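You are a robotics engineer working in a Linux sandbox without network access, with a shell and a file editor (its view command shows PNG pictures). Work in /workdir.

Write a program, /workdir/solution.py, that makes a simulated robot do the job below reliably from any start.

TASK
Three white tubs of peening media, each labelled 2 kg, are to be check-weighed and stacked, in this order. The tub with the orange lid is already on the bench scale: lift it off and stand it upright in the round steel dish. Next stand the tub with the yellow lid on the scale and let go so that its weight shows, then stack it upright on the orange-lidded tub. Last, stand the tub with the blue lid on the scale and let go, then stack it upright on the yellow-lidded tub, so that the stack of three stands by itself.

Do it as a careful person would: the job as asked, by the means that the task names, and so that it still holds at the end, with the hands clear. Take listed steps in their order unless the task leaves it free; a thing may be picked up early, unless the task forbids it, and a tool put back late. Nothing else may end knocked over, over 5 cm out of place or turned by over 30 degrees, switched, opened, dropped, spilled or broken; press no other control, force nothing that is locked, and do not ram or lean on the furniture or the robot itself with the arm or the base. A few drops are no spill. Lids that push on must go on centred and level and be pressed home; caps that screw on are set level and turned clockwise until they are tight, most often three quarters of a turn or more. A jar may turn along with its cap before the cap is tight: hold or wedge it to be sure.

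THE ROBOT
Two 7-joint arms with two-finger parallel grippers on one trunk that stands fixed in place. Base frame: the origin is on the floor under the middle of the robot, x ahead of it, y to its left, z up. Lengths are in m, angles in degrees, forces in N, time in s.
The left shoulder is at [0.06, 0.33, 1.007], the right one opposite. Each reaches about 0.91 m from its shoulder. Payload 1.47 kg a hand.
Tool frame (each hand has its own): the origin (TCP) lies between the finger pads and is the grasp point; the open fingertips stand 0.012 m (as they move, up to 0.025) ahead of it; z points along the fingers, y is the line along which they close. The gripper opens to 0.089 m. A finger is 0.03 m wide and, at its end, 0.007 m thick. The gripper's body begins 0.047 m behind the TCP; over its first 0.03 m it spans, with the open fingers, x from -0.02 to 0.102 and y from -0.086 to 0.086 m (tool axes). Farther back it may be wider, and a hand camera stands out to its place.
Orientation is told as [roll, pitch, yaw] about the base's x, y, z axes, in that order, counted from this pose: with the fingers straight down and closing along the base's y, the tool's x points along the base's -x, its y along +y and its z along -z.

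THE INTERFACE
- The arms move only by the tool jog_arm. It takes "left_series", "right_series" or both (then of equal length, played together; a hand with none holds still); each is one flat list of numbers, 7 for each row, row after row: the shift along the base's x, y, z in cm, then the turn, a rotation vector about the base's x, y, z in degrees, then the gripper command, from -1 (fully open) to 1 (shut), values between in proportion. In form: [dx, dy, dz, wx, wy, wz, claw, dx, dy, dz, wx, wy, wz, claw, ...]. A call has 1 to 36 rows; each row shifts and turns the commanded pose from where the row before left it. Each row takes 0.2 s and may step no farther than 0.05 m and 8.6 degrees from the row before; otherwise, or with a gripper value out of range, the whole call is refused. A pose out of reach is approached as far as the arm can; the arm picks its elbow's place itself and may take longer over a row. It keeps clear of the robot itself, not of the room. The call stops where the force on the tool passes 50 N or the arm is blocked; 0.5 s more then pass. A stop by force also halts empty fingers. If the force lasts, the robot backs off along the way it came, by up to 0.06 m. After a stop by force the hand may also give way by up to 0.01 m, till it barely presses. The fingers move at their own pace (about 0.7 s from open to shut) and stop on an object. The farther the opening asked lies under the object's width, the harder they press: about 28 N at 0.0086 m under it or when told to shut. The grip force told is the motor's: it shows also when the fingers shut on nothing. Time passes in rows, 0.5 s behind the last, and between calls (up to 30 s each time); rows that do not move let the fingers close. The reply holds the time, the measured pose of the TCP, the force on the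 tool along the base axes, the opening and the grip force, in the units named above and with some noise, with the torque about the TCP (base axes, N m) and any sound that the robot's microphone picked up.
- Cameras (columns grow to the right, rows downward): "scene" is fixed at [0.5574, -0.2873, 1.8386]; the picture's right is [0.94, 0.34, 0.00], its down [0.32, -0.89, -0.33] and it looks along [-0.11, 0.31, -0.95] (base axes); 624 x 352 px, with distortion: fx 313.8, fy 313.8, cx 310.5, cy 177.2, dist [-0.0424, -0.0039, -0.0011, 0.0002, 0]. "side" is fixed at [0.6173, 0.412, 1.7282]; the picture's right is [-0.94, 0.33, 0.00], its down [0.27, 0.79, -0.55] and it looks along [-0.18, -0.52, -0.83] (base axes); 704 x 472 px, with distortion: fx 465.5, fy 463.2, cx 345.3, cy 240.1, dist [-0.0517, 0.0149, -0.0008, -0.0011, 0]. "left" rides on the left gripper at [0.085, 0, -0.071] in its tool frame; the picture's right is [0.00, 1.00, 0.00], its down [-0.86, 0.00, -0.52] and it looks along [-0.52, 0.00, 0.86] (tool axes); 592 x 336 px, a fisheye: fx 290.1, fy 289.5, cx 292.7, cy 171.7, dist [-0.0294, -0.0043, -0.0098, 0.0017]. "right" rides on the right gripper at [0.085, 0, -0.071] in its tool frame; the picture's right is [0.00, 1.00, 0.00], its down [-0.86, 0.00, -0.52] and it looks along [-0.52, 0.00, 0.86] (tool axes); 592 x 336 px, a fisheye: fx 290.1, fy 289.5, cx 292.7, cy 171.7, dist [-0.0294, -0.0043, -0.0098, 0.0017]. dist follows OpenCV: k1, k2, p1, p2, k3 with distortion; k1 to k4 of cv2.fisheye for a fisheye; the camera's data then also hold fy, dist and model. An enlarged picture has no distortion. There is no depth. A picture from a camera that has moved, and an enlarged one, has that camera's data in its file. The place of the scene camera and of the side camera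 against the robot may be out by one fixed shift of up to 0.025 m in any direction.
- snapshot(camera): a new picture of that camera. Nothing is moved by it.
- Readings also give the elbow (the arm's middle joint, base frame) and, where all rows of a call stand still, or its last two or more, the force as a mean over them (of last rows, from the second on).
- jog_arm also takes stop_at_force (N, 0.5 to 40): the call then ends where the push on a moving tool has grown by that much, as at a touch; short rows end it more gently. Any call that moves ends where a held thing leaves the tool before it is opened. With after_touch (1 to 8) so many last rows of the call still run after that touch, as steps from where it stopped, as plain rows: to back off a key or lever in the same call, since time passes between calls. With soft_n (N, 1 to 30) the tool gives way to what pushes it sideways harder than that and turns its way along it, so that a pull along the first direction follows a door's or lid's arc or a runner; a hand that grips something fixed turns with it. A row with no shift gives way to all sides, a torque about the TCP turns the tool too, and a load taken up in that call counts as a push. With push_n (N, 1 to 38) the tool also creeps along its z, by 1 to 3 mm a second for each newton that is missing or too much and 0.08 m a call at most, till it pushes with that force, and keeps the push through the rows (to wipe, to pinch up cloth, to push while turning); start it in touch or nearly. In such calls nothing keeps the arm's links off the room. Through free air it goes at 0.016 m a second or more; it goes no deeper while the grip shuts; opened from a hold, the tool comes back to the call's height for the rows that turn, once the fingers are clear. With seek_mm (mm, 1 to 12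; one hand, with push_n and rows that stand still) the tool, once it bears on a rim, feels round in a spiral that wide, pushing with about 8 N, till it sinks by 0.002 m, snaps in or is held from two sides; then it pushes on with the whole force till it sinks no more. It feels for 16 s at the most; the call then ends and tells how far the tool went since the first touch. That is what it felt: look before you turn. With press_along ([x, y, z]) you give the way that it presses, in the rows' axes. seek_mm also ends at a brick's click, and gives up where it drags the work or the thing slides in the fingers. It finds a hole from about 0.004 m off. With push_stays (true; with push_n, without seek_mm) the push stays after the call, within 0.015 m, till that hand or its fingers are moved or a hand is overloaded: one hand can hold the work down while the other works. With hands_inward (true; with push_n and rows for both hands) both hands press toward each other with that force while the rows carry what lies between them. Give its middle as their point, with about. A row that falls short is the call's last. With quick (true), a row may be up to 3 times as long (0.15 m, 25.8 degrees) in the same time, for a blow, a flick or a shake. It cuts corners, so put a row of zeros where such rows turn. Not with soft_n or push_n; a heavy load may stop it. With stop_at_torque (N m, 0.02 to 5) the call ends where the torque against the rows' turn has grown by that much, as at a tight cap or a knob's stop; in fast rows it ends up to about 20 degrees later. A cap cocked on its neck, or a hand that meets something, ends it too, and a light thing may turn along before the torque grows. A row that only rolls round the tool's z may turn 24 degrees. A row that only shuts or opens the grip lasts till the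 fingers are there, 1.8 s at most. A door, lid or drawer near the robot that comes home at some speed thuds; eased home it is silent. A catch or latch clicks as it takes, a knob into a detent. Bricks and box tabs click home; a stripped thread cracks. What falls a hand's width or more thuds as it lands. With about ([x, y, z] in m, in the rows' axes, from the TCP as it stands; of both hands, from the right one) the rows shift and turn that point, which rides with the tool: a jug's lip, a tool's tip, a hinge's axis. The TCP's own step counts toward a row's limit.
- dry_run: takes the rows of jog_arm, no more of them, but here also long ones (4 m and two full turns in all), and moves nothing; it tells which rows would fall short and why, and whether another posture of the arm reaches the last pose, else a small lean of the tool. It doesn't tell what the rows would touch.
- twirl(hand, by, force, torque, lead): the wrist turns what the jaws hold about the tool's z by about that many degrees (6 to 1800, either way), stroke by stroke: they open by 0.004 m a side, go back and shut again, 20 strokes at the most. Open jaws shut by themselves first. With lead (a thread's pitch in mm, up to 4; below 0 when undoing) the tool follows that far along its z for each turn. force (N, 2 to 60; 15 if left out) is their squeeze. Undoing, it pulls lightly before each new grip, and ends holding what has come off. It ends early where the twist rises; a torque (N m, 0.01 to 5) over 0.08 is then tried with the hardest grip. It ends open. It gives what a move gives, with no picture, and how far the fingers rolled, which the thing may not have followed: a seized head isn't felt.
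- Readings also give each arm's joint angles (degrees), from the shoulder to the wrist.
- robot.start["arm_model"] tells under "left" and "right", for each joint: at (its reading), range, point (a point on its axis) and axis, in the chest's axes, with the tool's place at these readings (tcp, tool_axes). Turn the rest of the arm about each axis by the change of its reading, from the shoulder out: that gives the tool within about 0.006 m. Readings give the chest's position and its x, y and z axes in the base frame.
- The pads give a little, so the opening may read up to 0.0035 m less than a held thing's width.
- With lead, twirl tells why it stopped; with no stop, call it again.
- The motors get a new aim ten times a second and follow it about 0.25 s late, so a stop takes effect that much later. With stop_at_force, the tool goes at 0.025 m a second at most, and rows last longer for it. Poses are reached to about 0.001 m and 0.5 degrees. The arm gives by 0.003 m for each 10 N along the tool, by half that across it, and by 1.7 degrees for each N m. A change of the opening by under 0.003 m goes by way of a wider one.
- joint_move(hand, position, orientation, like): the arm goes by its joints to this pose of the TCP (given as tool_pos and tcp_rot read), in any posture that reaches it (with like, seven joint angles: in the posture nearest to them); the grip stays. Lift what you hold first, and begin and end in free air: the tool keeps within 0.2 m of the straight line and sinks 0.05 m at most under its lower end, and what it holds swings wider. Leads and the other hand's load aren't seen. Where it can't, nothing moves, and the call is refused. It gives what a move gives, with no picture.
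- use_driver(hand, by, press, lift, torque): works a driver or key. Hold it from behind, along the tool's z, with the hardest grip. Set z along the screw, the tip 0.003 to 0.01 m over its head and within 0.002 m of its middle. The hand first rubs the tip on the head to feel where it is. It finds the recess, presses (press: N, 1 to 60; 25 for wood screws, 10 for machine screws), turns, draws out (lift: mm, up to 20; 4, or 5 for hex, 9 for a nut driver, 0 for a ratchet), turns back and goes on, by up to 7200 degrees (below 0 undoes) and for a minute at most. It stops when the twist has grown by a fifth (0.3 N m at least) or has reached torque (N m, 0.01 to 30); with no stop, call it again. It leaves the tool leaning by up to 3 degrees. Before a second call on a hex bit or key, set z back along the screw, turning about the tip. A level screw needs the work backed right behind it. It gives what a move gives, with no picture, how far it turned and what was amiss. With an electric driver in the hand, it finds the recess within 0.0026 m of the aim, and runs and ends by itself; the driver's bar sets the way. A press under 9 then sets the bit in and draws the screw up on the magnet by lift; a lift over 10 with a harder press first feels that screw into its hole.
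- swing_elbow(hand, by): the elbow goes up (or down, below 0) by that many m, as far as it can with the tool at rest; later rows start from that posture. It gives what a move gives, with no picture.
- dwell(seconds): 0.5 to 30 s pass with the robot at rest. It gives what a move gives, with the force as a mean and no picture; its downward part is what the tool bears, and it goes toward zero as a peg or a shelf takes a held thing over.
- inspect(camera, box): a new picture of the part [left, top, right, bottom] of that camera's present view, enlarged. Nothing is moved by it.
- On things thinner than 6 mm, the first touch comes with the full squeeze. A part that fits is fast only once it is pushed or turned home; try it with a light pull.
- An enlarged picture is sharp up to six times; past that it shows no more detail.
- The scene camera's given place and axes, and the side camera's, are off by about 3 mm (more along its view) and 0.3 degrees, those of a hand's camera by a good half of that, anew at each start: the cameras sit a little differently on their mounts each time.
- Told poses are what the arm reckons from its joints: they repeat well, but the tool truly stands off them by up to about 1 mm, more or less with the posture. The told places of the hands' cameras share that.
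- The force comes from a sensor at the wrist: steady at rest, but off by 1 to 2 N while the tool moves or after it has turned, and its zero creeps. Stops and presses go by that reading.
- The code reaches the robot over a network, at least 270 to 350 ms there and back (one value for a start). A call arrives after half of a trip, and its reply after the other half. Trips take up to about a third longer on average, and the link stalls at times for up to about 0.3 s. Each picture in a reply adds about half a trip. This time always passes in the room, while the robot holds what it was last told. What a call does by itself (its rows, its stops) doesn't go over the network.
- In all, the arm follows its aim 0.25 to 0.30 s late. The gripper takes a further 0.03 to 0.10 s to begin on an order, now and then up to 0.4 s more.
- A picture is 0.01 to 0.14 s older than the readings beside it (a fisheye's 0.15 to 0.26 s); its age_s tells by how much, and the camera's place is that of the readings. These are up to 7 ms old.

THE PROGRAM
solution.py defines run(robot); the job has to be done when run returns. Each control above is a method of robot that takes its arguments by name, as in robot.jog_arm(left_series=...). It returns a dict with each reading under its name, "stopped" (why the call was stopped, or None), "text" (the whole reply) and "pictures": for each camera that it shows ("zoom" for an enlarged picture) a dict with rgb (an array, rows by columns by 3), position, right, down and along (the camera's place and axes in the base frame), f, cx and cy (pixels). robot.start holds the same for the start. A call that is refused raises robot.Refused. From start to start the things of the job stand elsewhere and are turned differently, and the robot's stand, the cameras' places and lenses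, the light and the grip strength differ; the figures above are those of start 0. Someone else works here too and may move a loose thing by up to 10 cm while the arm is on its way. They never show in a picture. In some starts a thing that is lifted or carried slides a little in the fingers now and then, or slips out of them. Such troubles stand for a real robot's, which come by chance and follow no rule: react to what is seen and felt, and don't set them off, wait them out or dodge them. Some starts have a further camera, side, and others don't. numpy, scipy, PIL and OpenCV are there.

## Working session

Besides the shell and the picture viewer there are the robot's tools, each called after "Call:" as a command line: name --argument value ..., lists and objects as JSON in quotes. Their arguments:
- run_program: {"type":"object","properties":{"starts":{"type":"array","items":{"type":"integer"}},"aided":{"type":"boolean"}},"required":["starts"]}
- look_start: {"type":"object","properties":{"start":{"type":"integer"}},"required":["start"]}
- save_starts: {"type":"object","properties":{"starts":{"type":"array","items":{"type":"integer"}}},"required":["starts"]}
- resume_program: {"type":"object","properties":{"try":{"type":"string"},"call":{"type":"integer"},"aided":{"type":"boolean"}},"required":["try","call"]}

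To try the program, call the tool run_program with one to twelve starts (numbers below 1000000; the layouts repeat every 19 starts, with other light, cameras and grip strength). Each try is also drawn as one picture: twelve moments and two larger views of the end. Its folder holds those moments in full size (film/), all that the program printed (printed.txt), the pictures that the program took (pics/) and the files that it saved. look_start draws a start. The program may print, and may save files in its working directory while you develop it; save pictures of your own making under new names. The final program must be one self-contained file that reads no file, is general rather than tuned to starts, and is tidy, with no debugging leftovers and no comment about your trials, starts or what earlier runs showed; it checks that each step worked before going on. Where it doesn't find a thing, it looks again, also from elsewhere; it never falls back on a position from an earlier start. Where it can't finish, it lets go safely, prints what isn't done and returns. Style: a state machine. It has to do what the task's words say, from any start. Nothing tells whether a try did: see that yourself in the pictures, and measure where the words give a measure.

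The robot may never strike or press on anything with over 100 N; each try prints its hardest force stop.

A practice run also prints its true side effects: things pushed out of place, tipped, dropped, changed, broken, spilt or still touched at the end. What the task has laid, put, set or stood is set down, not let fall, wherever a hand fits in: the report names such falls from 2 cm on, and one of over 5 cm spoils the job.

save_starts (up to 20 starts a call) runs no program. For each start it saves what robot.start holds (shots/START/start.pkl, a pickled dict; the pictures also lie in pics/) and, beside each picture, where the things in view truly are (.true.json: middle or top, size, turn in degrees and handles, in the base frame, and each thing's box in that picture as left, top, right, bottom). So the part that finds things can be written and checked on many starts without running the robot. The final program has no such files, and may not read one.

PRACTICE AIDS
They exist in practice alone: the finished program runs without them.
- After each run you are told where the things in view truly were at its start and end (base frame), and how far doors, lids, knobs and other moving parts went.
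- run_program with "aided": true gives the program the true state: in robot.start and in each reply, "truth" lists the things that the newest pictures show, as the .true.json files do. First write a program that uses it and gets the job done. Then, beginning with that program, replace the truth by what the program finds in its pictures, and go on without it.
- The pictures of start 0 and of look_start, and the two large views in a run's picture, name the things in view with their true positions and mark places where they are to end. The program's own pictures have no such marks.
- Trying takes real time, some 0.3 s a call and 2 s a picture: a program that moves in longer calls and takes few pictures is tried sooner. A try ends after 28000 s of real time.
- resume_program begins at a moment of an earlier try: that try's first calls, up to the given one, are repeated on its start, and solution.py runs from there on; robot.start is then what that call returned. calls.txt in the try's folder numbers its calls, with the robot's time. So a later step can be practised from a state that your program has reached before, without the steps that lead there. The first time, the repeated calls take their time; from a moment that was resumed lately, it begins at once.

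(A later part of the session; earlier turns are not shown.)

```bash
cd /workdir && ls && wc -l src/*.py && ls runs | tail -12 && cat mk.sh
```

```text
com.py
data.py
e1.py
e2.py
e3.py
e4.py
e5.py
e6.py
e7.py
e8.py
ed.py
fallback_v1.py
fallback_v2.py
fallback_v3.py
fin.py
final.py
jh.py
jl.py
k1.py
k2.py
k3.py
k4.py
k5.pkl
k5.py
k6.py
lg.py
lib.py
mid.sh
mk.sh
mos.py
p1.py
p10.py
p11.py
p12.py
p13.py
p14.py
p15.py
p16.py
p2.py
p3.py
p4.py
p5.py
p6.py
p7.py
p8.py
p9.py
pics
probe.py
runs
shots
sl.py
sm.py
solution.py
src
src_v1
src_v2
src_v3
start0
t1.py
t2.py
t3.py
t4.py
t5.py
t6.py
zerr.py
   45 src/a_head.py
  117 src/b_see.py
   61 src/b_shape.py
  286 src/c_plan.py
  174 src/d_hands.py
  435 src/e_job.py
   64 src/x_aided.py
   13 src/y_awk.py
   22 src/y_mid.py
   26 src/y_one.py
   10 src/y_pin.py
   15 src/y_res.py
   55 src/z_dev.py
 1323 total
038_start2
039_start55
040_start61
041_start64
042_start44
042_start46
042_start47
042_start55
042_start57
042_start58
042_start61
042_start64
#!/bin/bash
cd /workdir
cat src/a_head.py src/b_see.py src/b_shape.py src/c_plan.py src/d_hands.py src/e_job.py > final.py
if [ "$1" = dev ]; then cat final.py src/z_dev.py > solution.py; else cp final.py solution.py; fi
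python3 -c "import ast;ast.parse(open('solution.py').read())" && wc -l solution.py
```

```bash
cd /workdir && cat src/a_head.py src/e_job.py
```

```text
"""Check-weigh three 2 kg tubs and stack them in the steel dish.

A tub is heavier than one hand's payload and its body is wider than the gripper opens, so both
hands pinch its lid side by side and share the weight.  The program is a state machine (see Job).
Lengths are in m, angles in degrees and forces in N; places are in the base frame.
"""
from collections import Counter
from contextlib import suppress
from dataclasses import dataclass, field, replace
from itertools import product

import cv2
import numpy as np
from scipy.optimize import least_squares
from scipy.spatial.transform import Rotation

HANDS = ("left", "right")
UP = np.array([0.0, 0.0, 1.0])
FINGERS_DOWN = np.diag([-1.0, 1.0, -1.0])
OPEN, SHUT = -1.0, 1.0

TUB_HEIGHT = 0.120
TUB_RADIUS = 0.048
TUB_WEIGHT = 20.3
LID_RADIUS = 0.0404
LID_BAND = 0.020
DISH_RADIUS = 0.074
DISH_HEIGHT = 0.042
DISH_FLOOR = 0.014
SCALE_HEIGHT = 0.018
PAYLOAD = 14.4


def unit(azimuth):
    a = np.radians(azimuth)
    return np.array([np.cos(a), np.sin(a), 0.0])


def apart(a, b):
    """Horizontal distance between two places."""
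    return float(np.hypot(a[0] - b[0], a[1] - b[1]))


def at_height(place, z):
    return np.array([place[0], place[1], z])


# ---------------------------------------------------------------------------------------------
# The job
# ---------------------------------------------------------------------------------------------

class Scene:
    """What is known of the bench: its height and the middle of each thing's top."""

    HEIGHTS = {"dish": DISH_HEIGHT, "scale": SCALE_HEIGHT}
    MACHINE_BEHIND_SCALE = 0.26

    def __init__(self):
        self.bench = None
        self.places = {}
        self.homes = {}                        # where each thing was first seen
        self.missing = [*LID_HUES, *SHAPES]    # the last place of a missing thing is only kept clear of

    def obstacles(self, but=None):
        columns = [column for colour in LID_HUES if colour in self.places and colour != but
                   for column in tub_columns(self.places[colour])]
        if "dish" in self.places:
            columns.append(Column(self.places["dish"], DISH_RADIUS))
        if "scale" in self.places:
            columns.append(Column(self.places["scale"] + [self.MACHINE_BEHIND_SCALE + 50, 0, 2], 50))
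        return columns

    def seat(self, support):
        """Where a tub's lid is to be when the tub stands on this support."""
        place = self.places[support]
        if support == "dish":
            return at_height(place, self.bench + DISH_FLOOR + TUB_HEIGHT)
        if support == "scale":
            from_dish = (place - self.places["dish"]) / apart(place, self.places["dish"])
            return at_height(place + 0.015 * from_dish, self.bench + SCALE_HEIGHT + TUB_HEIGHT)
        return place + TUB_HEIGHT * UP

    def stands(self, tub, support, within):
        """Whether a tub is centred on a support, and upright: a lean would raise its lid."""
        lid, seat = self.places[tub], self.seat(support)
        return apart(lid, seat) < within and -0.012 < lid[2] - seat[2] < within / 2

    def covers(self, tub, support):
        lid, reach = self.places[tub], 0.12 if support == "scale" else 0.07
        return apart(lid, self.places[support]) < reach and lid[2] > self.seat(support)[2] - 0.009

    def covered(self, support):
        return any(self.covers(tub, support) for tub in LID_HUES)

    def beside_dish(self, tub):
        near = apart(self.places[tub], self.places["dish"]) < DISH_RADIUS + TUB_RADIUS + 0.02
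        return near and not self.covers(tub, "dish")

    def freer_place(self, tub):
        """Where to slide a tub for more room: to the scale's front if it is on the scale, or else back home."""
        place = self.seat("scale") - [0.035, 0, 0] if self.covers(tub, "scale") else self.homes[tub] - [0.02, 0, 0]
        return at_height(place, self.places[tub][2])

    def spot(self, views, name):
        """A thing's place as seen from afar, for which its height must be known or rounded to a tier."""
        if name in SHAPES:
            return find_shape(views, name, self.bench + self.HEIGHTS[name], self.places.get(name))
        if name in self.missing:
            lid = find_lid(views, name)
            tier = 1 if lid is None else max(round((lid[2] - self.bench) / TUB_HEIGHT), 1)
            return find_lid(views, name, self.bench + DISH_FLOOR + tier * TUB_HEIGHT, least=0.52)
        return find_lid(views, name, self.places[name][2], least=0.52)

    def survey(self, views):
        """Add the things that are missing."""
        if self.bench is None:
            lid = find_lid(views, "orange")
            if lid is None:
                return
            self.bench = lid[2] - TUB_HEIGHT - SCALE_HEIGHT
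        for name in list(self.missing):
            place = self.spot(views, name)
            if place is not None:
                self.places[name] = place
                self.homes.setdefault(name, place)
                self.missing.remove(name)

    def watch(self, views, but):
        """Take note of the other tubs that have been moved."""
        for colour in LID_HUES:
            if colour != but and not self.covered(colour):
                lid = self.spot(views, colour)
                if lid is not None and 0.015 < apart(lid, self.places[colour]) < 0.2:
                    self.move(colour, lid)

    def move(self, name, place):
        """A stacked tub found elsewhere at its old height has taken along what it stood on."""
        old = self.places[name]
        if name in LID_HUES and abs(place[2] - old[2]) < 0.008:
            place = at_height(place, old[2])
            for other, under in self.places.items():
                if other != "scale" and under[2] < old[2] and apart(under, old) < 0.03:
                    self.places[other] = under + place - old
        self.places[name] = place


class GiveUp(Exception):
    """The job cannot be finished; the text says why."""


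class Job:
    """The state machine.  Each state is a method that returns the next state, or None at the end.

    begin -> search -> next_step -> check_goal -> approach -> grip -> lift -> carry -> lower -> release -> verify
    A step that fails in any state comes back to next_step and is begun anew from fresh pictures.
    """

    STEPS = (("orange", "dish"), ("yellow", "scale"), ("yellow", "orange"), ("blue", "scale"), ("blue", "yellow"))
    MOST_TRIES = 10
    VIEWPOINTS = ((0.48, 0.0, 1.22), (0.50, -0.16, 1.22), (0.50, 0.16, 1.22), (0.55, -0.08, 1.27), (0.55, 0.08, 1.27),
                  (0.44, -0.28, 1.22), (0.44, 0.28, 1.22))
    REST = Stance(np.array([0.40, 0.0, 1.27]), np.array([100.0, -100.0]), np.array([45.0, 45.0]), 0.08)
    PARKED = replace(REST, spread=0.25)
    UNWINDING = REST.at([0.55, 0.0, 1.3])

    def __init__(self, robot):
        self.robot = robot
        self.hands = Hands(robot, self.REST.at(self.VIEWPOINTS[0]))
        self.planner = Planner(robot.start)
        self.scene = Scene()
        self.done = 0              # how many of the steps are done
        self.tries = Counter()     # how often each has been begun
        self.misses = Counter()    # how often its tub has been set down badly
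        self.tub = self.support = None
        self.way = []              # the stances in which the tub is carried
        self.reached = 0           # the index of the last stance that it has reached
        self.halts = 0             # how often its way has been broken off
        self.returning = False     # the way now leads back to where it was picked up
        self.doubted = set()       # the steps whose support has looked moved during a carry
        self.set_down = False      # the tub was lowered onto its support before it was let go

    def run(self):
        state = self.begin
        try:
            while state:
                state = state()
            print("Done: the tubs are weighed and stand stacked in the dish.")
        except (GiveUp, self.robot.Refused) as reason:
            self.let_go_safely()
            left = [f"stand the {tub}-lidded tub on the {support}{'-lidded tub' * (support in LID_HUES)}"
                    for tub, support in self.STEPS[min(self.done, len(self.STEPS) - 1):]]
            print(f"Stopped: {reason}. Not done: {'; '.join(left)}.")

    # Helpers

    def look(self):
        return [View(self.robot.snapshot(camera=hand)["pictures"][hand]) for hand in HANDS]

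    def go(self, stance):
        """Move the empty hands, keeping clear of all that is known.  Before a long way, unwind the arms in free air."""
        hands = self.hands

        def travel(end):
            return hands.follow(self.planner.transit(hands.stance, end, self.scene.obstacles())[1:], 0.15)

        def may_unwind(at):
            return any(map(hands.wound_up, HANDS)) and all(top[2] < at[2] - 0.09 for top in self.scene.places.values())

        if hands.stance.distance(stance) > 0.06 and may_unwind(self.UNWINDING.centre):
            travel(self.UNWINDING)
            if may_unwind(hands.centre()):
                hands.unwind(self.UNWINDING)
        return travel(stance)

    def go_over(self, centre, spread=HOVER_SPREAD):
        return self.go(self.planner.view(centre, spread, self.scene.obstacles()))

    def plan(self):
        self.way, room = self.planner.carry(self.scene.places[self.tub], self.scene.seat(self.support),
                                            self.scene.obstacles(but=self.tub), self.scene.bench)
        return room > 0

    def lose(self, name):
        """Search for a thing that is not where it was, beginning over that place."""
        self.scene.missing.append(name)
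        return lambda: self.search(first=[at_height(self.scene.places[name] - [0.02, 0, 0], self.scene.bench + 0.3)])

    def let_go_safely(self):
        if self.hands.gripping().any():
            self.feel_down(self.scene.bench + TUB_HEIGHT)
        self.hands.open()
        self.hands.follow([self.hands.stance.hover()], 0.06)
        self.go(self.REST)

    def feel_down(self, height):
        """Lower the tub, to a little under this height at most.  Returns whether something took its weight."""
        hands = self.hands
        for _ in range(60):
            hands.withdraw_empty()
            share, above = hands.loads().sum() / TUB_WEIGHT, hands.centre()[2] - height
            if share < 0.22 or above < -0.01:
                break
            if share > 0.8 and above > 0.004:
                hands.follow([hands.stance.shifted(-above * UP)], 0.025, stop_at_force=6)
            else:
                hands.follow([hands.stance.shifted(-(0.0025 if share > 0.6 else 0.0017) * UP)], 0.025)
        return hands.gripping().any() and hands.loads().sum() < 0.22 * TUB_WEIGHT

    def goal_moved(self, views):
        """Whether the support is seen elsewhere.  Once it has been measured anew, that measure counts."""
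        if self.done in self.doubted:
            return False
        place = self.scene.spot(views, self.support)
        limit = 0.03 if self.support == "scale" else 0.012
        if place is not None and apart(place, self.scene.places[self.support]) > limit:
            self.doubted.add(self.done)
        return self.done in self.doubted

    # States

    def begin(self):
        """Turn the hands from how they stand into their first stance."""
        self.hands.hold()
        return self.search

    def search(self, first=()):
        for centre in (*first, *self.VIEWPOINTS):
            height = max([centre[2]] + [top[2] + 0.1 for top in self.scene.places.values()])
            self.go_over(at_height(centre, height), spread=0.06)
            self.scene.survey(self.look())
            if not self.scene.missing:
                return self.next_step
        names = [f"upright {name}-lidded tub" if name in LID_HUES else name for name in self.scene.missing]
        raise GiveUp("I see no " + " and no ".join(names))

    def next_step(self):
        """Take up the first step that is not done.  A tub that has fallen against the dish is first stood clear."""
        for index, (tub, support) in enumerate(self.STEPS[:self.done]):
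            if support != "scale" and not self.scene.stands(tub, support, 0.025):
                self.done = index
                break
        self.tries[self.done] += 1
        if self.tries[self.done] > self.MOST_TRIES:
            raise GiveUp("a step has failed too often")
        if self.done == len(self.STEPS):
            return self.finish
        self.tub, self.support = self.STEPS[self.done]
        self.set_down = False
        if self.support == "dish" and self.scene.beside_dish(self.tub):
            self.support = "scale"
        return self.approach if self.scene.covered(self.support) else self.check_goal

    def check_goal(self):
        """Measure the support from straight above, while the hands are empty."""
        scene, support = self.scene, self.support
        if self.plan():
            self.go(self.way[-1].hover())
        else:
            self.go_over(scene.seat(support) + HOVER_RISE * UP)
        views = self.look()
        scene.watch(views, but=support)
        place = find_lid(views, support) if support in LID_HUES else scene.spot(views, support)
        if place is None:
            return self.lose(support)
        moved = np.linalg.norm(place - scene.places[support]) > 0.015
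        scene.move(support, place)
        return self.next_step if moved else self.approach

    def approach(self):
        """Hover over the tub and measure it, until the hands are right over it."""
        scene = self.scene
        for _ in range(4):
            has_room = self.plan()
            if has_room:
                self.go(self.way[0].hover())
            else:
                self.go_over(scene.places[self.tub] + HOVER_RISE * UP)
            views = self.look()
            scene.watch(views, but=self.tub)
            lid = find_lid(views, self.tub)
            if lid is None:
                return self.lose(self.tub)
            correction = lid - scene.places[self.tub]
            scene.places[self.tub] = lid
            if np.linalg.norm(correction) < 0.005:
                break
        else:
            return self.next_step
        if not has_room:
            return self.make_room
        if self.done == 0 and apart(lid, scene.places["scale"]) < 0.04:
            scene.bench = lid[2] - TUB_HEIGHT - SCALE_HEIGHT
        self.way[:2] = [stance.shifted(correction) for stance in self.way[:2]]
        return self.grip

    def make_room(self):
        """Slide a tub that two hands cannot get at to a freer place, with one hand that takes half its weight."""
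        hands, scene = self.hands, self.scene
        lid, goal = scene.places[self.tub], scene.freer_place(self.tub)
        if apart(lid, goal) < 0.015:
            raise GiveUp(f"the hands have no room to carry the {self.tub}-lidded tub")
        i, stance, room = self.planner.slide(lid, goal, self.PARKED, scene.obstacles(but=self.tub))
        if room < 0:
            raise GiveUp(f"no hand can get at the {self.tub}-lidded tub")
        if (self.go(self.PARKED) and self.go(stance.shifted(HOVER_RISE * UP))
                and hands.follow([stance], 0.025, stop_at_force=6)):
            hands.shut([i])
            rise = 0.0
            while hands.gripping().any() and hands.loads()[i] < 0.3 * TUB_WEIGHT and rise < 0.008:
                rise += 0.001
                hands.follow([stance.shifted(rise * UP)], 0.025)
            if hands.gripping().any():
                hands.follow([stance.at(goal + rise * UP)], 0.025, stop_at_force=20)
                hands.follow([hands.stance.shifted(-rise * UP)], 0.025)
                scene.places[self.tub] = at_height(hands.stance.centre, lid[2])
        hands.open()
        hands.follow([hands.stance.shifted(HOVER_RISE * UP)], 0.05)
        self.go(self.PARKED)
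        return self.next_step

    def grip(self):
        """Shut on the lid.  If the fingers feel that they are off its middle, shift and shut again."""
        hands = self.hands
        if not (hands.follow([self.way[0].hover()], 0.05) and hands.follow([self.way[0]], 0.025, stop_at_force=6)):
            return self.release
        lid = find_lid(self.look(), self.tub, self.way[0].centre[2], least=0.45)
        if lid is None or apart(lid, hands.centre()) > 0.005:
            return self.release
        hands.shut()
        off = hands.off_middle()
        if hands.gripping().all() and 0.0015 < np.linalg.norm(off) < 0.007:
            self.way[:2] = [stance.shifted(off) for stance in self.way[:2]]
            hands.open()
            hands.follow([self.way[0]], 0.025, stop_at_force=6)
            hands.shut()
        return self.lift if np.all(np.abs(hands.gaps() - 0.0775) < 0.006) else self.release

    def lift(self):
        """Take the tub's weight, half in each hand."""
        hands = self.hands
        self.reached, self.halts, self.returning = 0, 0, False
        hands.follow([self.way[0].shifted(0.01 * UP)], 0.015)
        if hands.loads().sum() < 0.6 * TUB_WEIGHT:
            return self.release
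        for _ in range(3):
            if hands.share_load():
                hands.hold()
        return self.put_back if hands.slipping() else self.carry

    def carry(self):
        """Go on by one stretch, then check the hold and, when it comes into view, the support."""
        hands, way, last = self.hands, self.way, len(self.way) - 2
        lookout = max([0] + [k for k in range(last) if apart(way[k].centre, way[-1].centre) > 0.11])
        end = min(self.reached + 3, lookout if self.reached < lookout else last)
        arrived = hands.follow(way[self.reached + 1:end + 1], 0.08)
        self.reached = end if arrived else min(range(self.reached, end), key=lambda k: (
            way[k].distance(hands.stance) + hands.stance.distance(way[k + 1]) - way[k].distance(way[k + 1])))
        one_handed = hands.withdraw_empty()
        if not hands.gripping().any():
            return self.release
        if one_handed and self.reached > last / 2:
            return self.go_on
        if one_handed or not arrived:
            return self.turn_back
        hands.share_load()
        if not (self.returning or self.halts):
            if (hands.slipping() and end <= last / 2) or (end == lookout and self.goal_moved(self.look())):
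                return self.turn_back
        return self.lower if end == last else self.carry

    def turn_back(self):
        """Head for where the tub was picked up."""
        if not self.returning:
            self.way, self.reached, self.returning = self.way[::-1], len(self.way) - 2 - self.reached, True
        return self.go_on

    def go_on(self):
        """Take up the rest of the way, a little higher, since the tub may have sunk in the fingers."""
        here = self.hands.stance
        rest = [replace(stance.shifted(0.01 * UP), aside=here.aside) for stance in self.way[self.reached + 1:]]
        self.way, self.reached = [here] + rest, 0
        self.halts += 1
        return self.carry if self.halts <= 3 else self.put_back

    def lower(self):
        """Centre the tub's foot over its support, as it now hangs in the fingers, and stand it there."""
        if self.returning:
            return self.put_back
        hands, seat = self.hands, self.scene.seat(self.support)
        views = self.look()
        if self.goal_moved(views):
            return self.turn_back
        lid = find_lid(views, self.tub)
        lid = hands.centre() if lid is None else lid
        lean = (hands.hang() - lid) @ hands.stance.line()
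        foot = lid + lean * min(abs(lean) / 0.004, 2) * hands.stance.line()
        seat = seat - (foot - hands.centre())
        hands.follow([hands.stance.shifted(at_height(seat - hands.centre(), 0.0))], 0.025)
        self.set_down = self.feel_down(seat[2]) and hands.centre()[2] < seat[2] + 0.01
        return self.release if self.set_down or not hands.gripping().any() else self.turn_back

    def put_back(self):
        self.feel_down(self.scene.bench + TUB_HEIGHT)
        return self.release

    def release(self):
        self.scene.places[self.tub] = self.hands.centre()
        self.hands.open()
        self.hands.follow([self.hands.stance.hover()], 0.05)
        return self.verify

    def verify(self):
        """Let the weight show, and look where the tub has come to stand."""
        if self.set_down and self.support == "scale":
            self.hands.wait(2.0)
        lid = find_lid(self.look(), self.tub)
        if lid is None:
            return self.lose(self.tub)
        self.scene.places[self.tub] = lid
        if self.set_down and self.support == self.STEPS[self.done][1]:
            within = 0.02 if self.support == "scale" else min(0.008 + 0.003 * self.misses[self.done], 0.014)
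            if self.scene.stands(self.tub, self.support, within):
                self.done += 1
            else:
                self.misses[self.done] += 1
        return self.next_step

    def finish(self):
        """Draw the hands back and see that the stack still stands, unless a search has just shown that."""
        top = self.scene.places["blue"]
        self.go_over(top + [-0.15, 0.0, 0.08], spread=0.08)
        if self.tries[self.done] == 1:
            lid = self.scene.spot(self.look(), "blue")
            if lid is None or apart(lid, top) > 0.015:
                return self.lose("blue")
        return None


def run(robot):
    Job(robot).run()
```

```bash
cd /workdir && cat src/b_see.py src/b_shape.py src/d_hands.py
```

```text
# ---------------------------------------------------------------------------------------------
# Seeing: the lids by their colour and outline, the dish and the scale by their edges
# ---------------------------------------------------------------------------------------------

LID_HUES = {"orange": (5, 27), "yellow": (34, 64), "blue": (206, 232)}
WORKSPACE = np.array([[0.28, -0.60, 0.80], [0.85, 0.60, 1.35]])


class View:
    """A picture of a hand's fisheye camera."""

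    def __init__(self, picture):
        self.position = np.array(picture["position"], float)
        self.axes = np.array([picture["right"], picture["down"], picture["along"]], float)
        self.matrix = np.array([[picture["f"], 0, picture["cx"]], [0, picture["fy"], picture["cy"]], [0, 0, 1]])
        self.dist = np.array(picture["dist"], float)
        rgb = cv2.GaussianBlur(np.asarray(picture["rgb"], np.float32) / 255, (0, 0), 0.8)
        _, saturation, value = cv2.split(cv2.cvtColor(rgb, cv2.COLOR_RGB2HSV))
        greys = rgb[(saturation < 0.4) & (value > 0.2) & (value < 0.9)]
        self.rgb = rgb / np.median(greys / greys.mean(axis=1, keepdims=True), axis=0)
        self.hsv = cv2.cvtColor(self.rgb, cv2.COLOR_RGB2HSV)
        self.masks = {colour: self.mask(*hues) for colour, hues in LID_HUES.items()}

    def pixels(self, points):
        local = (points - self.position) @ self.axes.T
        out = np.hypot(local[..., 0], local[..., 1]) + 1e-12
        angle = np.arctan2(out, local[..., 2])
        bent = angle * np.polyval([*self.dist[::-1], 1], angle ** 2)
        pixels = local[..., :2] * (bent / out)[..., None] * self.matrix.diagonal()[:2] + self.matrix[:2, 2]
        return np.where(angle[..., None] < 1.03, pixels, -100.0).astype(np.float32)

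    def rays(self, pixels):
        flat = cv2.fisheye.undistortPoints(np.array(pixels, float)[None], self.matrix, self.dist)[0]
        rays = np.column_stack([flat, np.ones(len(flat))]) @ self.axes
        return rays / np.linalg.norm(rays, axis=1, keepdims=True)

    def sample(self, image, points):
        """An image's values at a grid of points in space; nan where they are out of view."""
        return cv2.remap(image.astype(np.float32), self.pixels(points), None, cv2.INTER_LINEAR,
                         borderValue=(np.nan,) * 3)

    def mask(self, low, high):
        hue, saturation, value = cv2.split(self.hsv)
        chroma = saturation * value * ((hue > low) & (hue < high) & (saturation > 0.33) & (value > 0.12))
        mask = chroma > 0.4 * cv2.dilate(chroma, np.ones((5, 5), np.uint8))
        return cv2.morphologyEx(mask.astype(np.uint8), cv2.MORPH_OPEN, np.ones((3, 3), np.uint8))

    def outlines(self, colour):
        """The rays along the outline of each patch of a lid's colour."""
        mask = self.masks[colour]
        found = []
        for contour in cv2.findContours(mask, cv2.RETR_EXTERNAL, cv2.CHAIN_APPROX_NONE)[0]:
            points = contour[:, 0]
            points = points[np.all((points > 1) & (points < np.array(mask.shape[::-1]) - 2), axis=1)]
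            if len(points) > 50 and cv2.contourArea(contour) > 300:
                rays = self.rays(points[::1 + len(points) // 150])
                found += [rays] if rays[:, 2].max() < -0.2 else []
        return found


def lid_misses(lid, eye, rays):
    """Where each ray passes nearest to the axis of a lid, counted from that axis."""
    slope = rays[:, :2] / -rays[:, 2:]
    start = eye[:2] + slope * (eye[2] - lid[2]) - lid[:2]
    depth = np.clip(-np.sum(start * slope, axis=1) / (np.sum(slope ** 2, axis=1) + 1e-9), 0, LID_BAND)
    return start + slope * depth[:, None]


def fit_lid(guess, eye, rays, free):
    """The lid that an outline follows best.  Only a free one may change its height."""
    def lid(values):
        return np.array([*values, guess[2]][:3])

    def residuals(values):
        return np.linalg.norm(lid_misses(lid(values), eye, rays), axis=1) - LID_RADIUS

    values = guess[:3 if free else 2]
    for scale in (0.004, 0.001):
        values = least_squares(residuals, values, loss="cauchy", f_scale=scale, x_scale=0.01, max_nfev=30).x
    return lid(values)


def lid_support(lid, view, rays, colour):
    """The share of a lid's rim that an outline follows; 0 if the patch is not such a lid."""
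    misses = lid_misses(lid, view.position, rays)
    off = np.linalg.norm(misses, axis=1) - LID_RADIUS
    slack = 0.001 + 0.004 * np.linalg.norm(lid - view.position)
    on_rim = misses[np.abs(off) < slack]
    share = len(np.unique(np.degrees(np.arctan2(on_rim[:, 1], on_rim[:, 0])) // 15)) / 24
    top = lid + np.array([[r * LID_RADIUS * unit(a) for a in range(0, 360, 15)] for r in (0.2, 0.45, 0.65, 0.85)])
    coloured = view.sample(view.masks[colour], top) > 0.5
    _, saturation, value = np.moveaxis(view.sample(view.hsv, top), -1, 0)
    bare = np.mean(~coloured & (value > 0.4) & (saturation < 0.22))
    glare = 0.05 + 0.7 * max(share - 0.7, 0)
    return share if coloured.mean() > 0.4 and bare < glare and np.mean(off > 3 * slack) < 0.2 else 0.0


def find_lid(views, colour, height=None, least=0.7):
    """The middle of the top of an upright tub's lid, or None.  least is the share of its rim that must show."""
    free = height is None
    sightings = []
    for view in views:
        for rays in view.outlines(colour):
            aim = rays.mean(axis=0) / np.linalg.norm(rays.mean(axis=0))
            size = np.percentile(np.arccos(np.clip(rays @ aim, -1, 1)), 75)
            distance = LID_RADIUS / np.tan(size) if free else (height - view.position[2]) / aim[2]
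            lid = fit_lid(view.position + distance * aim, view.position, rays, free)
            if np.all((lid > WORKSPACE[0]) & (lid < WORKSPACE[1])):
                support = lid_support(lid, view, rays, colour)
                if support > least:
                    sightings.append((support, lid))
    if not sightings:
        return None
    best = max(sightings, key=lambda sighting: sighting[0])[1]
    return np.mean([lid for _, lid in sightings if np.linalg.norm(lid - best) < 0.02], axis=0)


def circle(x, y, radius):
    """Points along an edge and the edge's normals there, as complex numbers."""
    normals = np.exp(1j * np.arange(0, 2 * np.pi, 0.001 / radius))
    return np.array([x + 1j * y + radius * normals, normals])


def rectangle(x, y, depth, width, corner):
    sides = [(normal * (out + 1j * along) + x + 1j * y, normal)
             for normals, out, half in (((1, -1), depth / 2, width / 2), ((1j, -1j), width / 2, depth / 2))
             for normal in normals for along in np.arange(corner - half, half - corner, 0.001)]
    return np.array(sides).T


# Each shape's edges (with their depth under its top and their weight), the turns to try and the least score.
SHAPES = {
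    "dish": ([(circle(0, 0, DISH_RADIUS), 0.0, 0.5),
              (circle(0, 0, 0.062), DISH_HEIGHT - DISH_FLOOR, 0.5)], [0], 0.52),
    "scale": ([(rectangle(0, 0, 0.218, 0.168, 0.012), 0.0, 0.5),
               (rectangle(-0.086, 0, 0.025, 0.06, 0.001), 0.0, 0.3),
               (circle(-0.086, -0.056, 0.009), 0.0, 0.2)], range(-39, 40, 3), 0.45),
}
CELL = 0.002


def edge_map(views, xs, ys, z):
    """The edges seen in a level plane: twice their direction as a complex number, 1 long where clear."""
    grid = np.stack(np.broadcast_arrays(xs[:, None], ys[None], z), axis=-1)
    fields = []
    for view in views:
        plan = cv2.GaussianBlur(view.sample(np.log(view.rgb + 0.05), grid), (5, 5), 0.9)
        slope_x, slope_y = np.gradient(plan, axis=(0, 1))
        strength = 1 / (np.sum(slope_x ** 2 + slope_y ** 2, axis=2) + 0.03 ** 2)
        lids = cv2.dilate(view.sample(view.masks["orange"] | view.masks["yellow"], grid), np.ones((5, 5))) > 0
        fields.append(np.where(lids, np.nan, strength) * np.sum((slope_x + 1j * slope_y) ** 2, axis=2))
    return np.nansum(fields, axis=0) / np.maximum(np.sum(~np.isnan(fields), axis=0), 1)


def find_shape(views, name, height, near=None):
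    """The middle of a shape's top, or None."""
    edges, turns, most = SHAPES[name]
    low, high = WORKSPACE if near is None else (near - 0.15, near + 0.15)
    reach = int(0.14 / CELL)
    xs, ys = (np.arange(low[i] - reach * CELL, high[i] + reach * CELL, CELL) for i in (0, 1))
    fields = {depth: edge_map(views, xs, ys, height - depth) for depth in {edge[1] for edge in edges}}
    best = None
    for turn in turns:
        kernels = {depth: np.zeros((2 * reach + 1,) * 2, complex) for depth in fields}
        for edge, depth, weight in edges:
            points, normals = edge * np.exp(1j * np.radians(turn))
            cells = np.rint(np.array([points.real, points.imag]) / CELL).astype(int) + reach
            np.add.at(kernels[depth], tuple(cells), normals ** 2 * weight / len(points))
        score = sum(cv2.filter2D(part(fields[depth]).astype(np.float32), -1, part(kernels[depth]).astype(np.float32))
                    for depth in fields for part in (np.real, np.imag))[reach:-reach, reach:-reach]
        if score.max() > most:
            most = score.max()
            cells = np.argwhere(score > 0.93 * most)
            cells = cells[np.linalg.norm(cells - np.unravel_index(score.argmax(), score.shape), axis=1) < 4]
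            best = np.array([*(low[:2] + CELL * cells.mean(axis=0)), height])
    return best


# ---------------------------------------------------------------------------------------------
# Moving: both hands together, along a line of stances
# ---------------------------------------------------------------------------------------------

class Hands:
    """Turns stances into rows of jog_arm, and keeps the newest readings."""

    ROW_TIME = 0.2
    MOST_ROWS = 36
    EASY_POSTURE = [25, 0, -15, 85, 45, 88, -72]

    def __init__(self, robot, stance):
        self.robot = robot
        self.reading = robot.start
        self.claws = np.full(2, OPEN)
        self.stance = stance           # the stance last commanded
        self.aim = self.poses()        # the poses from which the next rows count
        self.trim = 0.0                # the left hand is held this much higher, the right one lower
        self.zero = np.zeros((2, 3))   # what the force sensors read with no load

    def poses(self):
        return [(np.array(self.reading[f"{hand}_tool_pos"]),
                 Rotation.from_euler("xyz", self.reading[f"{hand}_tcp_rot"], degrees=True).as_matrix() @ FINGERS_DOWN)
                for hand in HANDS]

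    def offsets(self, stance):
        """How far each hand is measured to be from its place in a stance."""
        return np.array([pose[0] - stance.pose(i)[0] for i, pose in enumerate(self.poses())])

    def centre(self):
        """Where the centre of the stance is measured to be, going by the hands that grip, if any do."""
        return self.stance.centre + self.offsets(self.stance)[self.gripping() | ~self.gripping().any()].mean(axis=0)

    def forces(self):
        return np.array([self.reading.get(f"{hand}_mean force", self.reading[f"{hand}_contact_force"])
                         for hand in HANDS]) - self.zero

    def loads(self):
        """The weight that each hand bears."""
        return -self.forces()[:, 2]

    def gaps(self):
        return np.array([self.reading[f"{hand}_finger_gap"] for hand in HANDS])

    def gripping(self):
        """Which of the hands are shut on a lid."""
        return (self.claws == SHUT) & (self.gaps() > 0.055)

    def slipping(self):
        """Whether a hand has slid far toward the lid's edge, where the lid is narrower."""
        return self.gaps().min() < 0.069

    def off_middle(self):
        """Where the lid's middle lies from the centre: toward the hand that holds it where it is wider."""
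        left, right = self.gaps()
        return 0.66 * (left - right) * self.stance.line()

    def hang(self):
        """The place over which the tub's middle hangs: toward the pads of the hand that bears more."""
        left, right = self.loads()
        share = np.clip((left - right) / TUB_WEIGHT, -1, 1)
        return self.centre() + 1.25 * (PAD_BACK + self.stance.spread) * share * self.stance.line()

    def wound_up(self, hand):
        """Whether this arm's shoulder has twisted far toward its limits, or its wrist has flipped over."""
        angles = self.reading[f"{hand}_joint angles"]
        return abs(angles[0]) + abs(angles[2]) > 175 or angles[5] < 0

    def tare(self):
        self.zero = self.forces() + self.zero

    def targets(self, stance):
        return [(stance.pose(i)[0] + sign * self.trim * UP, stance.pose(i)[1]) for i, sign in enumerate((1, -1))]

    def rows(self, before, after):
        """The rows of both hands from one pair of poses to the next."""
        steps = np.array([[100 * (q - p), Rotation.from_matrix(s @ r.T).as_rotvec(degrees=True)]
                          for (p, r), (q, s) in zip(before, after)])
        count = 1 + int(np.max(np.linalg.norm(steps, axis=2) / [3.5, 8.0]))
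        return [np.column_stack([steps.reshape(2, 6) / count, self.claws])] * count

    def send(self, stances, **options):
        """Go through these stances, a row for each.  Returns whether the hands got to the last."""
        line = [self.aim] + [self.targets(stance) for stance in stances]
        rows = np.array([row for pair in zip(line, line[1:]) for row in self.rows(*pair)])
        for first in range(0, len(rows), self.MOST_ROWS):
            left, right = rows[first:first + self.MOST_ROWS].transpose(1, 0, 2).reshape(2, -1).tolist()
            self.reading = self.robot.jog_arm(left_series=left, right_series=right, **options)
            if self.reading["stopped"]:
                break
        miss = max(np.linalg.norm(pose[0] - target[0]) for pose, target in zip(self.poses(), line[-1]))
        if self.reading["stopped"] or miss > 0.015:
            self.note_stop([self.stance, *stances])
            return False
        unloaded = np.all(self.claws == OPEN) and np.abs(self.forces()).max() < 4
        self.stance, self.aim = stances[-1], self.poses() if unloaded and miss > 0.0015 else line[-1]
        return True

    def note_stop(self, way):
        """Work out where on this way the hands were left: a touch leaves their aim on its line."""
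        self.stance = min(in_steps(way, 0.001), key=lambda stance: np.sum(self.offsets(stance) ** 2))
        if "row's line" in (self.reading["stopped"] or ""):
            self.aim = self.targets(self.stance)
        else:
            stance = self.stance.at(self.centre())
            self.stance = replace(stance, aside=stance.aside + self.offsets(stance))
            self.aim, self.trim = self.poses(), 0.0

    def follow(self, way, speed, **options):
        """Go through these stances, starting and ending gently.  Returns whether the hands arrived."""
        way = [self.stance, *way]
        marks = np.cumsum([0.0] + [a.distance(b) + 1e-9 for a, b in zip(way, way[1:])])
        calls = int(np.ceil(marks[-1] / (speed * self.ROW_TIME * (self.MOST_ROWS - 7))))
        for start, end in zip(np.arange(calls) * marks[-1] / calls, np.arange(1, calls + 1) * marks[-1] / calls):
            count = 2 + int(np.ceil((end - start) / (speed * self.ROW_TIME)))
            pace = np.minimum(np.minimum(np.arange(1, count + 1), np.arange(count, 0, -1)), 3)
            stances = []
            for mark in start + (end - start) * np.cumsum(pace) / pace.sum():
                k = min(np.searchsorted(marks, mark, side="right") - 1, len(way) - 2)
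                stances.append(way[k].toward(way[k + 1], (mark - marks[k]) / (marks[k + 1] - marks[k])))
            if not self.send(stances + stances[-1:] * 3, **options):
                return False
        return True

    def hold(self, rows=4):
        self.send([self.stance] * rows)

    def wait(self, seconds):
        self.reading = self.robot.dwell(seconds=seconds)

    def unwind(self, stance):
        """Take the arms into this stance by their joints, in an easy posture."""
        for hand in sorted(HANDS, key=self.wound_up):
            position, axes = stance.pose(HANDS.index(hand))
            orientation = Rotation.from_matrix(axes @ FINGERS_DOWN).as_euler("xyz", degrees=True)
            with suppress(self.robot.Refused):
                self.reading = self.robot.joint_move(hand=hand, position=position.tolist(),
                                                     orientation=orientation.tolist(), like=self.EASY_POSTURE)
        self.stance = stance
        self.stance, self.aim = stance.at(self.centre()), self.poses()

    def shut(self, which=(0, 1)):
        self.tare()
        self.claws[list(which)] = SHUT
        self.hold(6)

    def open(self, which=(0, 1)):
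        self.claws[list(which)] = OPEN
        for _ in range(3):
            if self.gaps()[list(which)].min() < 0.087:
                self.hold(5)
        self.trim = 0.0

    def share_load(self):
        """Have the hand that bears too much held a little lower from now on.  Returns whether one does."""
        left, right = self.loads()
        uneven = not self.slipping() and self.gripping().all() and max(left, right) > 0.88 * PAYLOAD
        if uneven:
            self.trim = np.clip(self.trim - 0.0001 * (left - right), -0.003, 0.003)
        return uneven

    def withdraw_empty(self):
        """Take away a hand that has all but lost the lid while the other holds it.  Returns whether there is one."""
        gaps = self.gaps()
        empty = ~self.gripping() | (gaps < gaps.max() - 0.012)
        if np.any(self.claws == OPEN) or empty.sum() != 1:
            return False
        i = int(np.argmax(empty))
        self.open([i])
        away = self.stance.hover().pose(i)[0] - self.stance.pose(i)[0]
        self.follow([replace(self.stance, aside=self.stance.aside + np.outer(empty, away))], 0.08)
        return True
```

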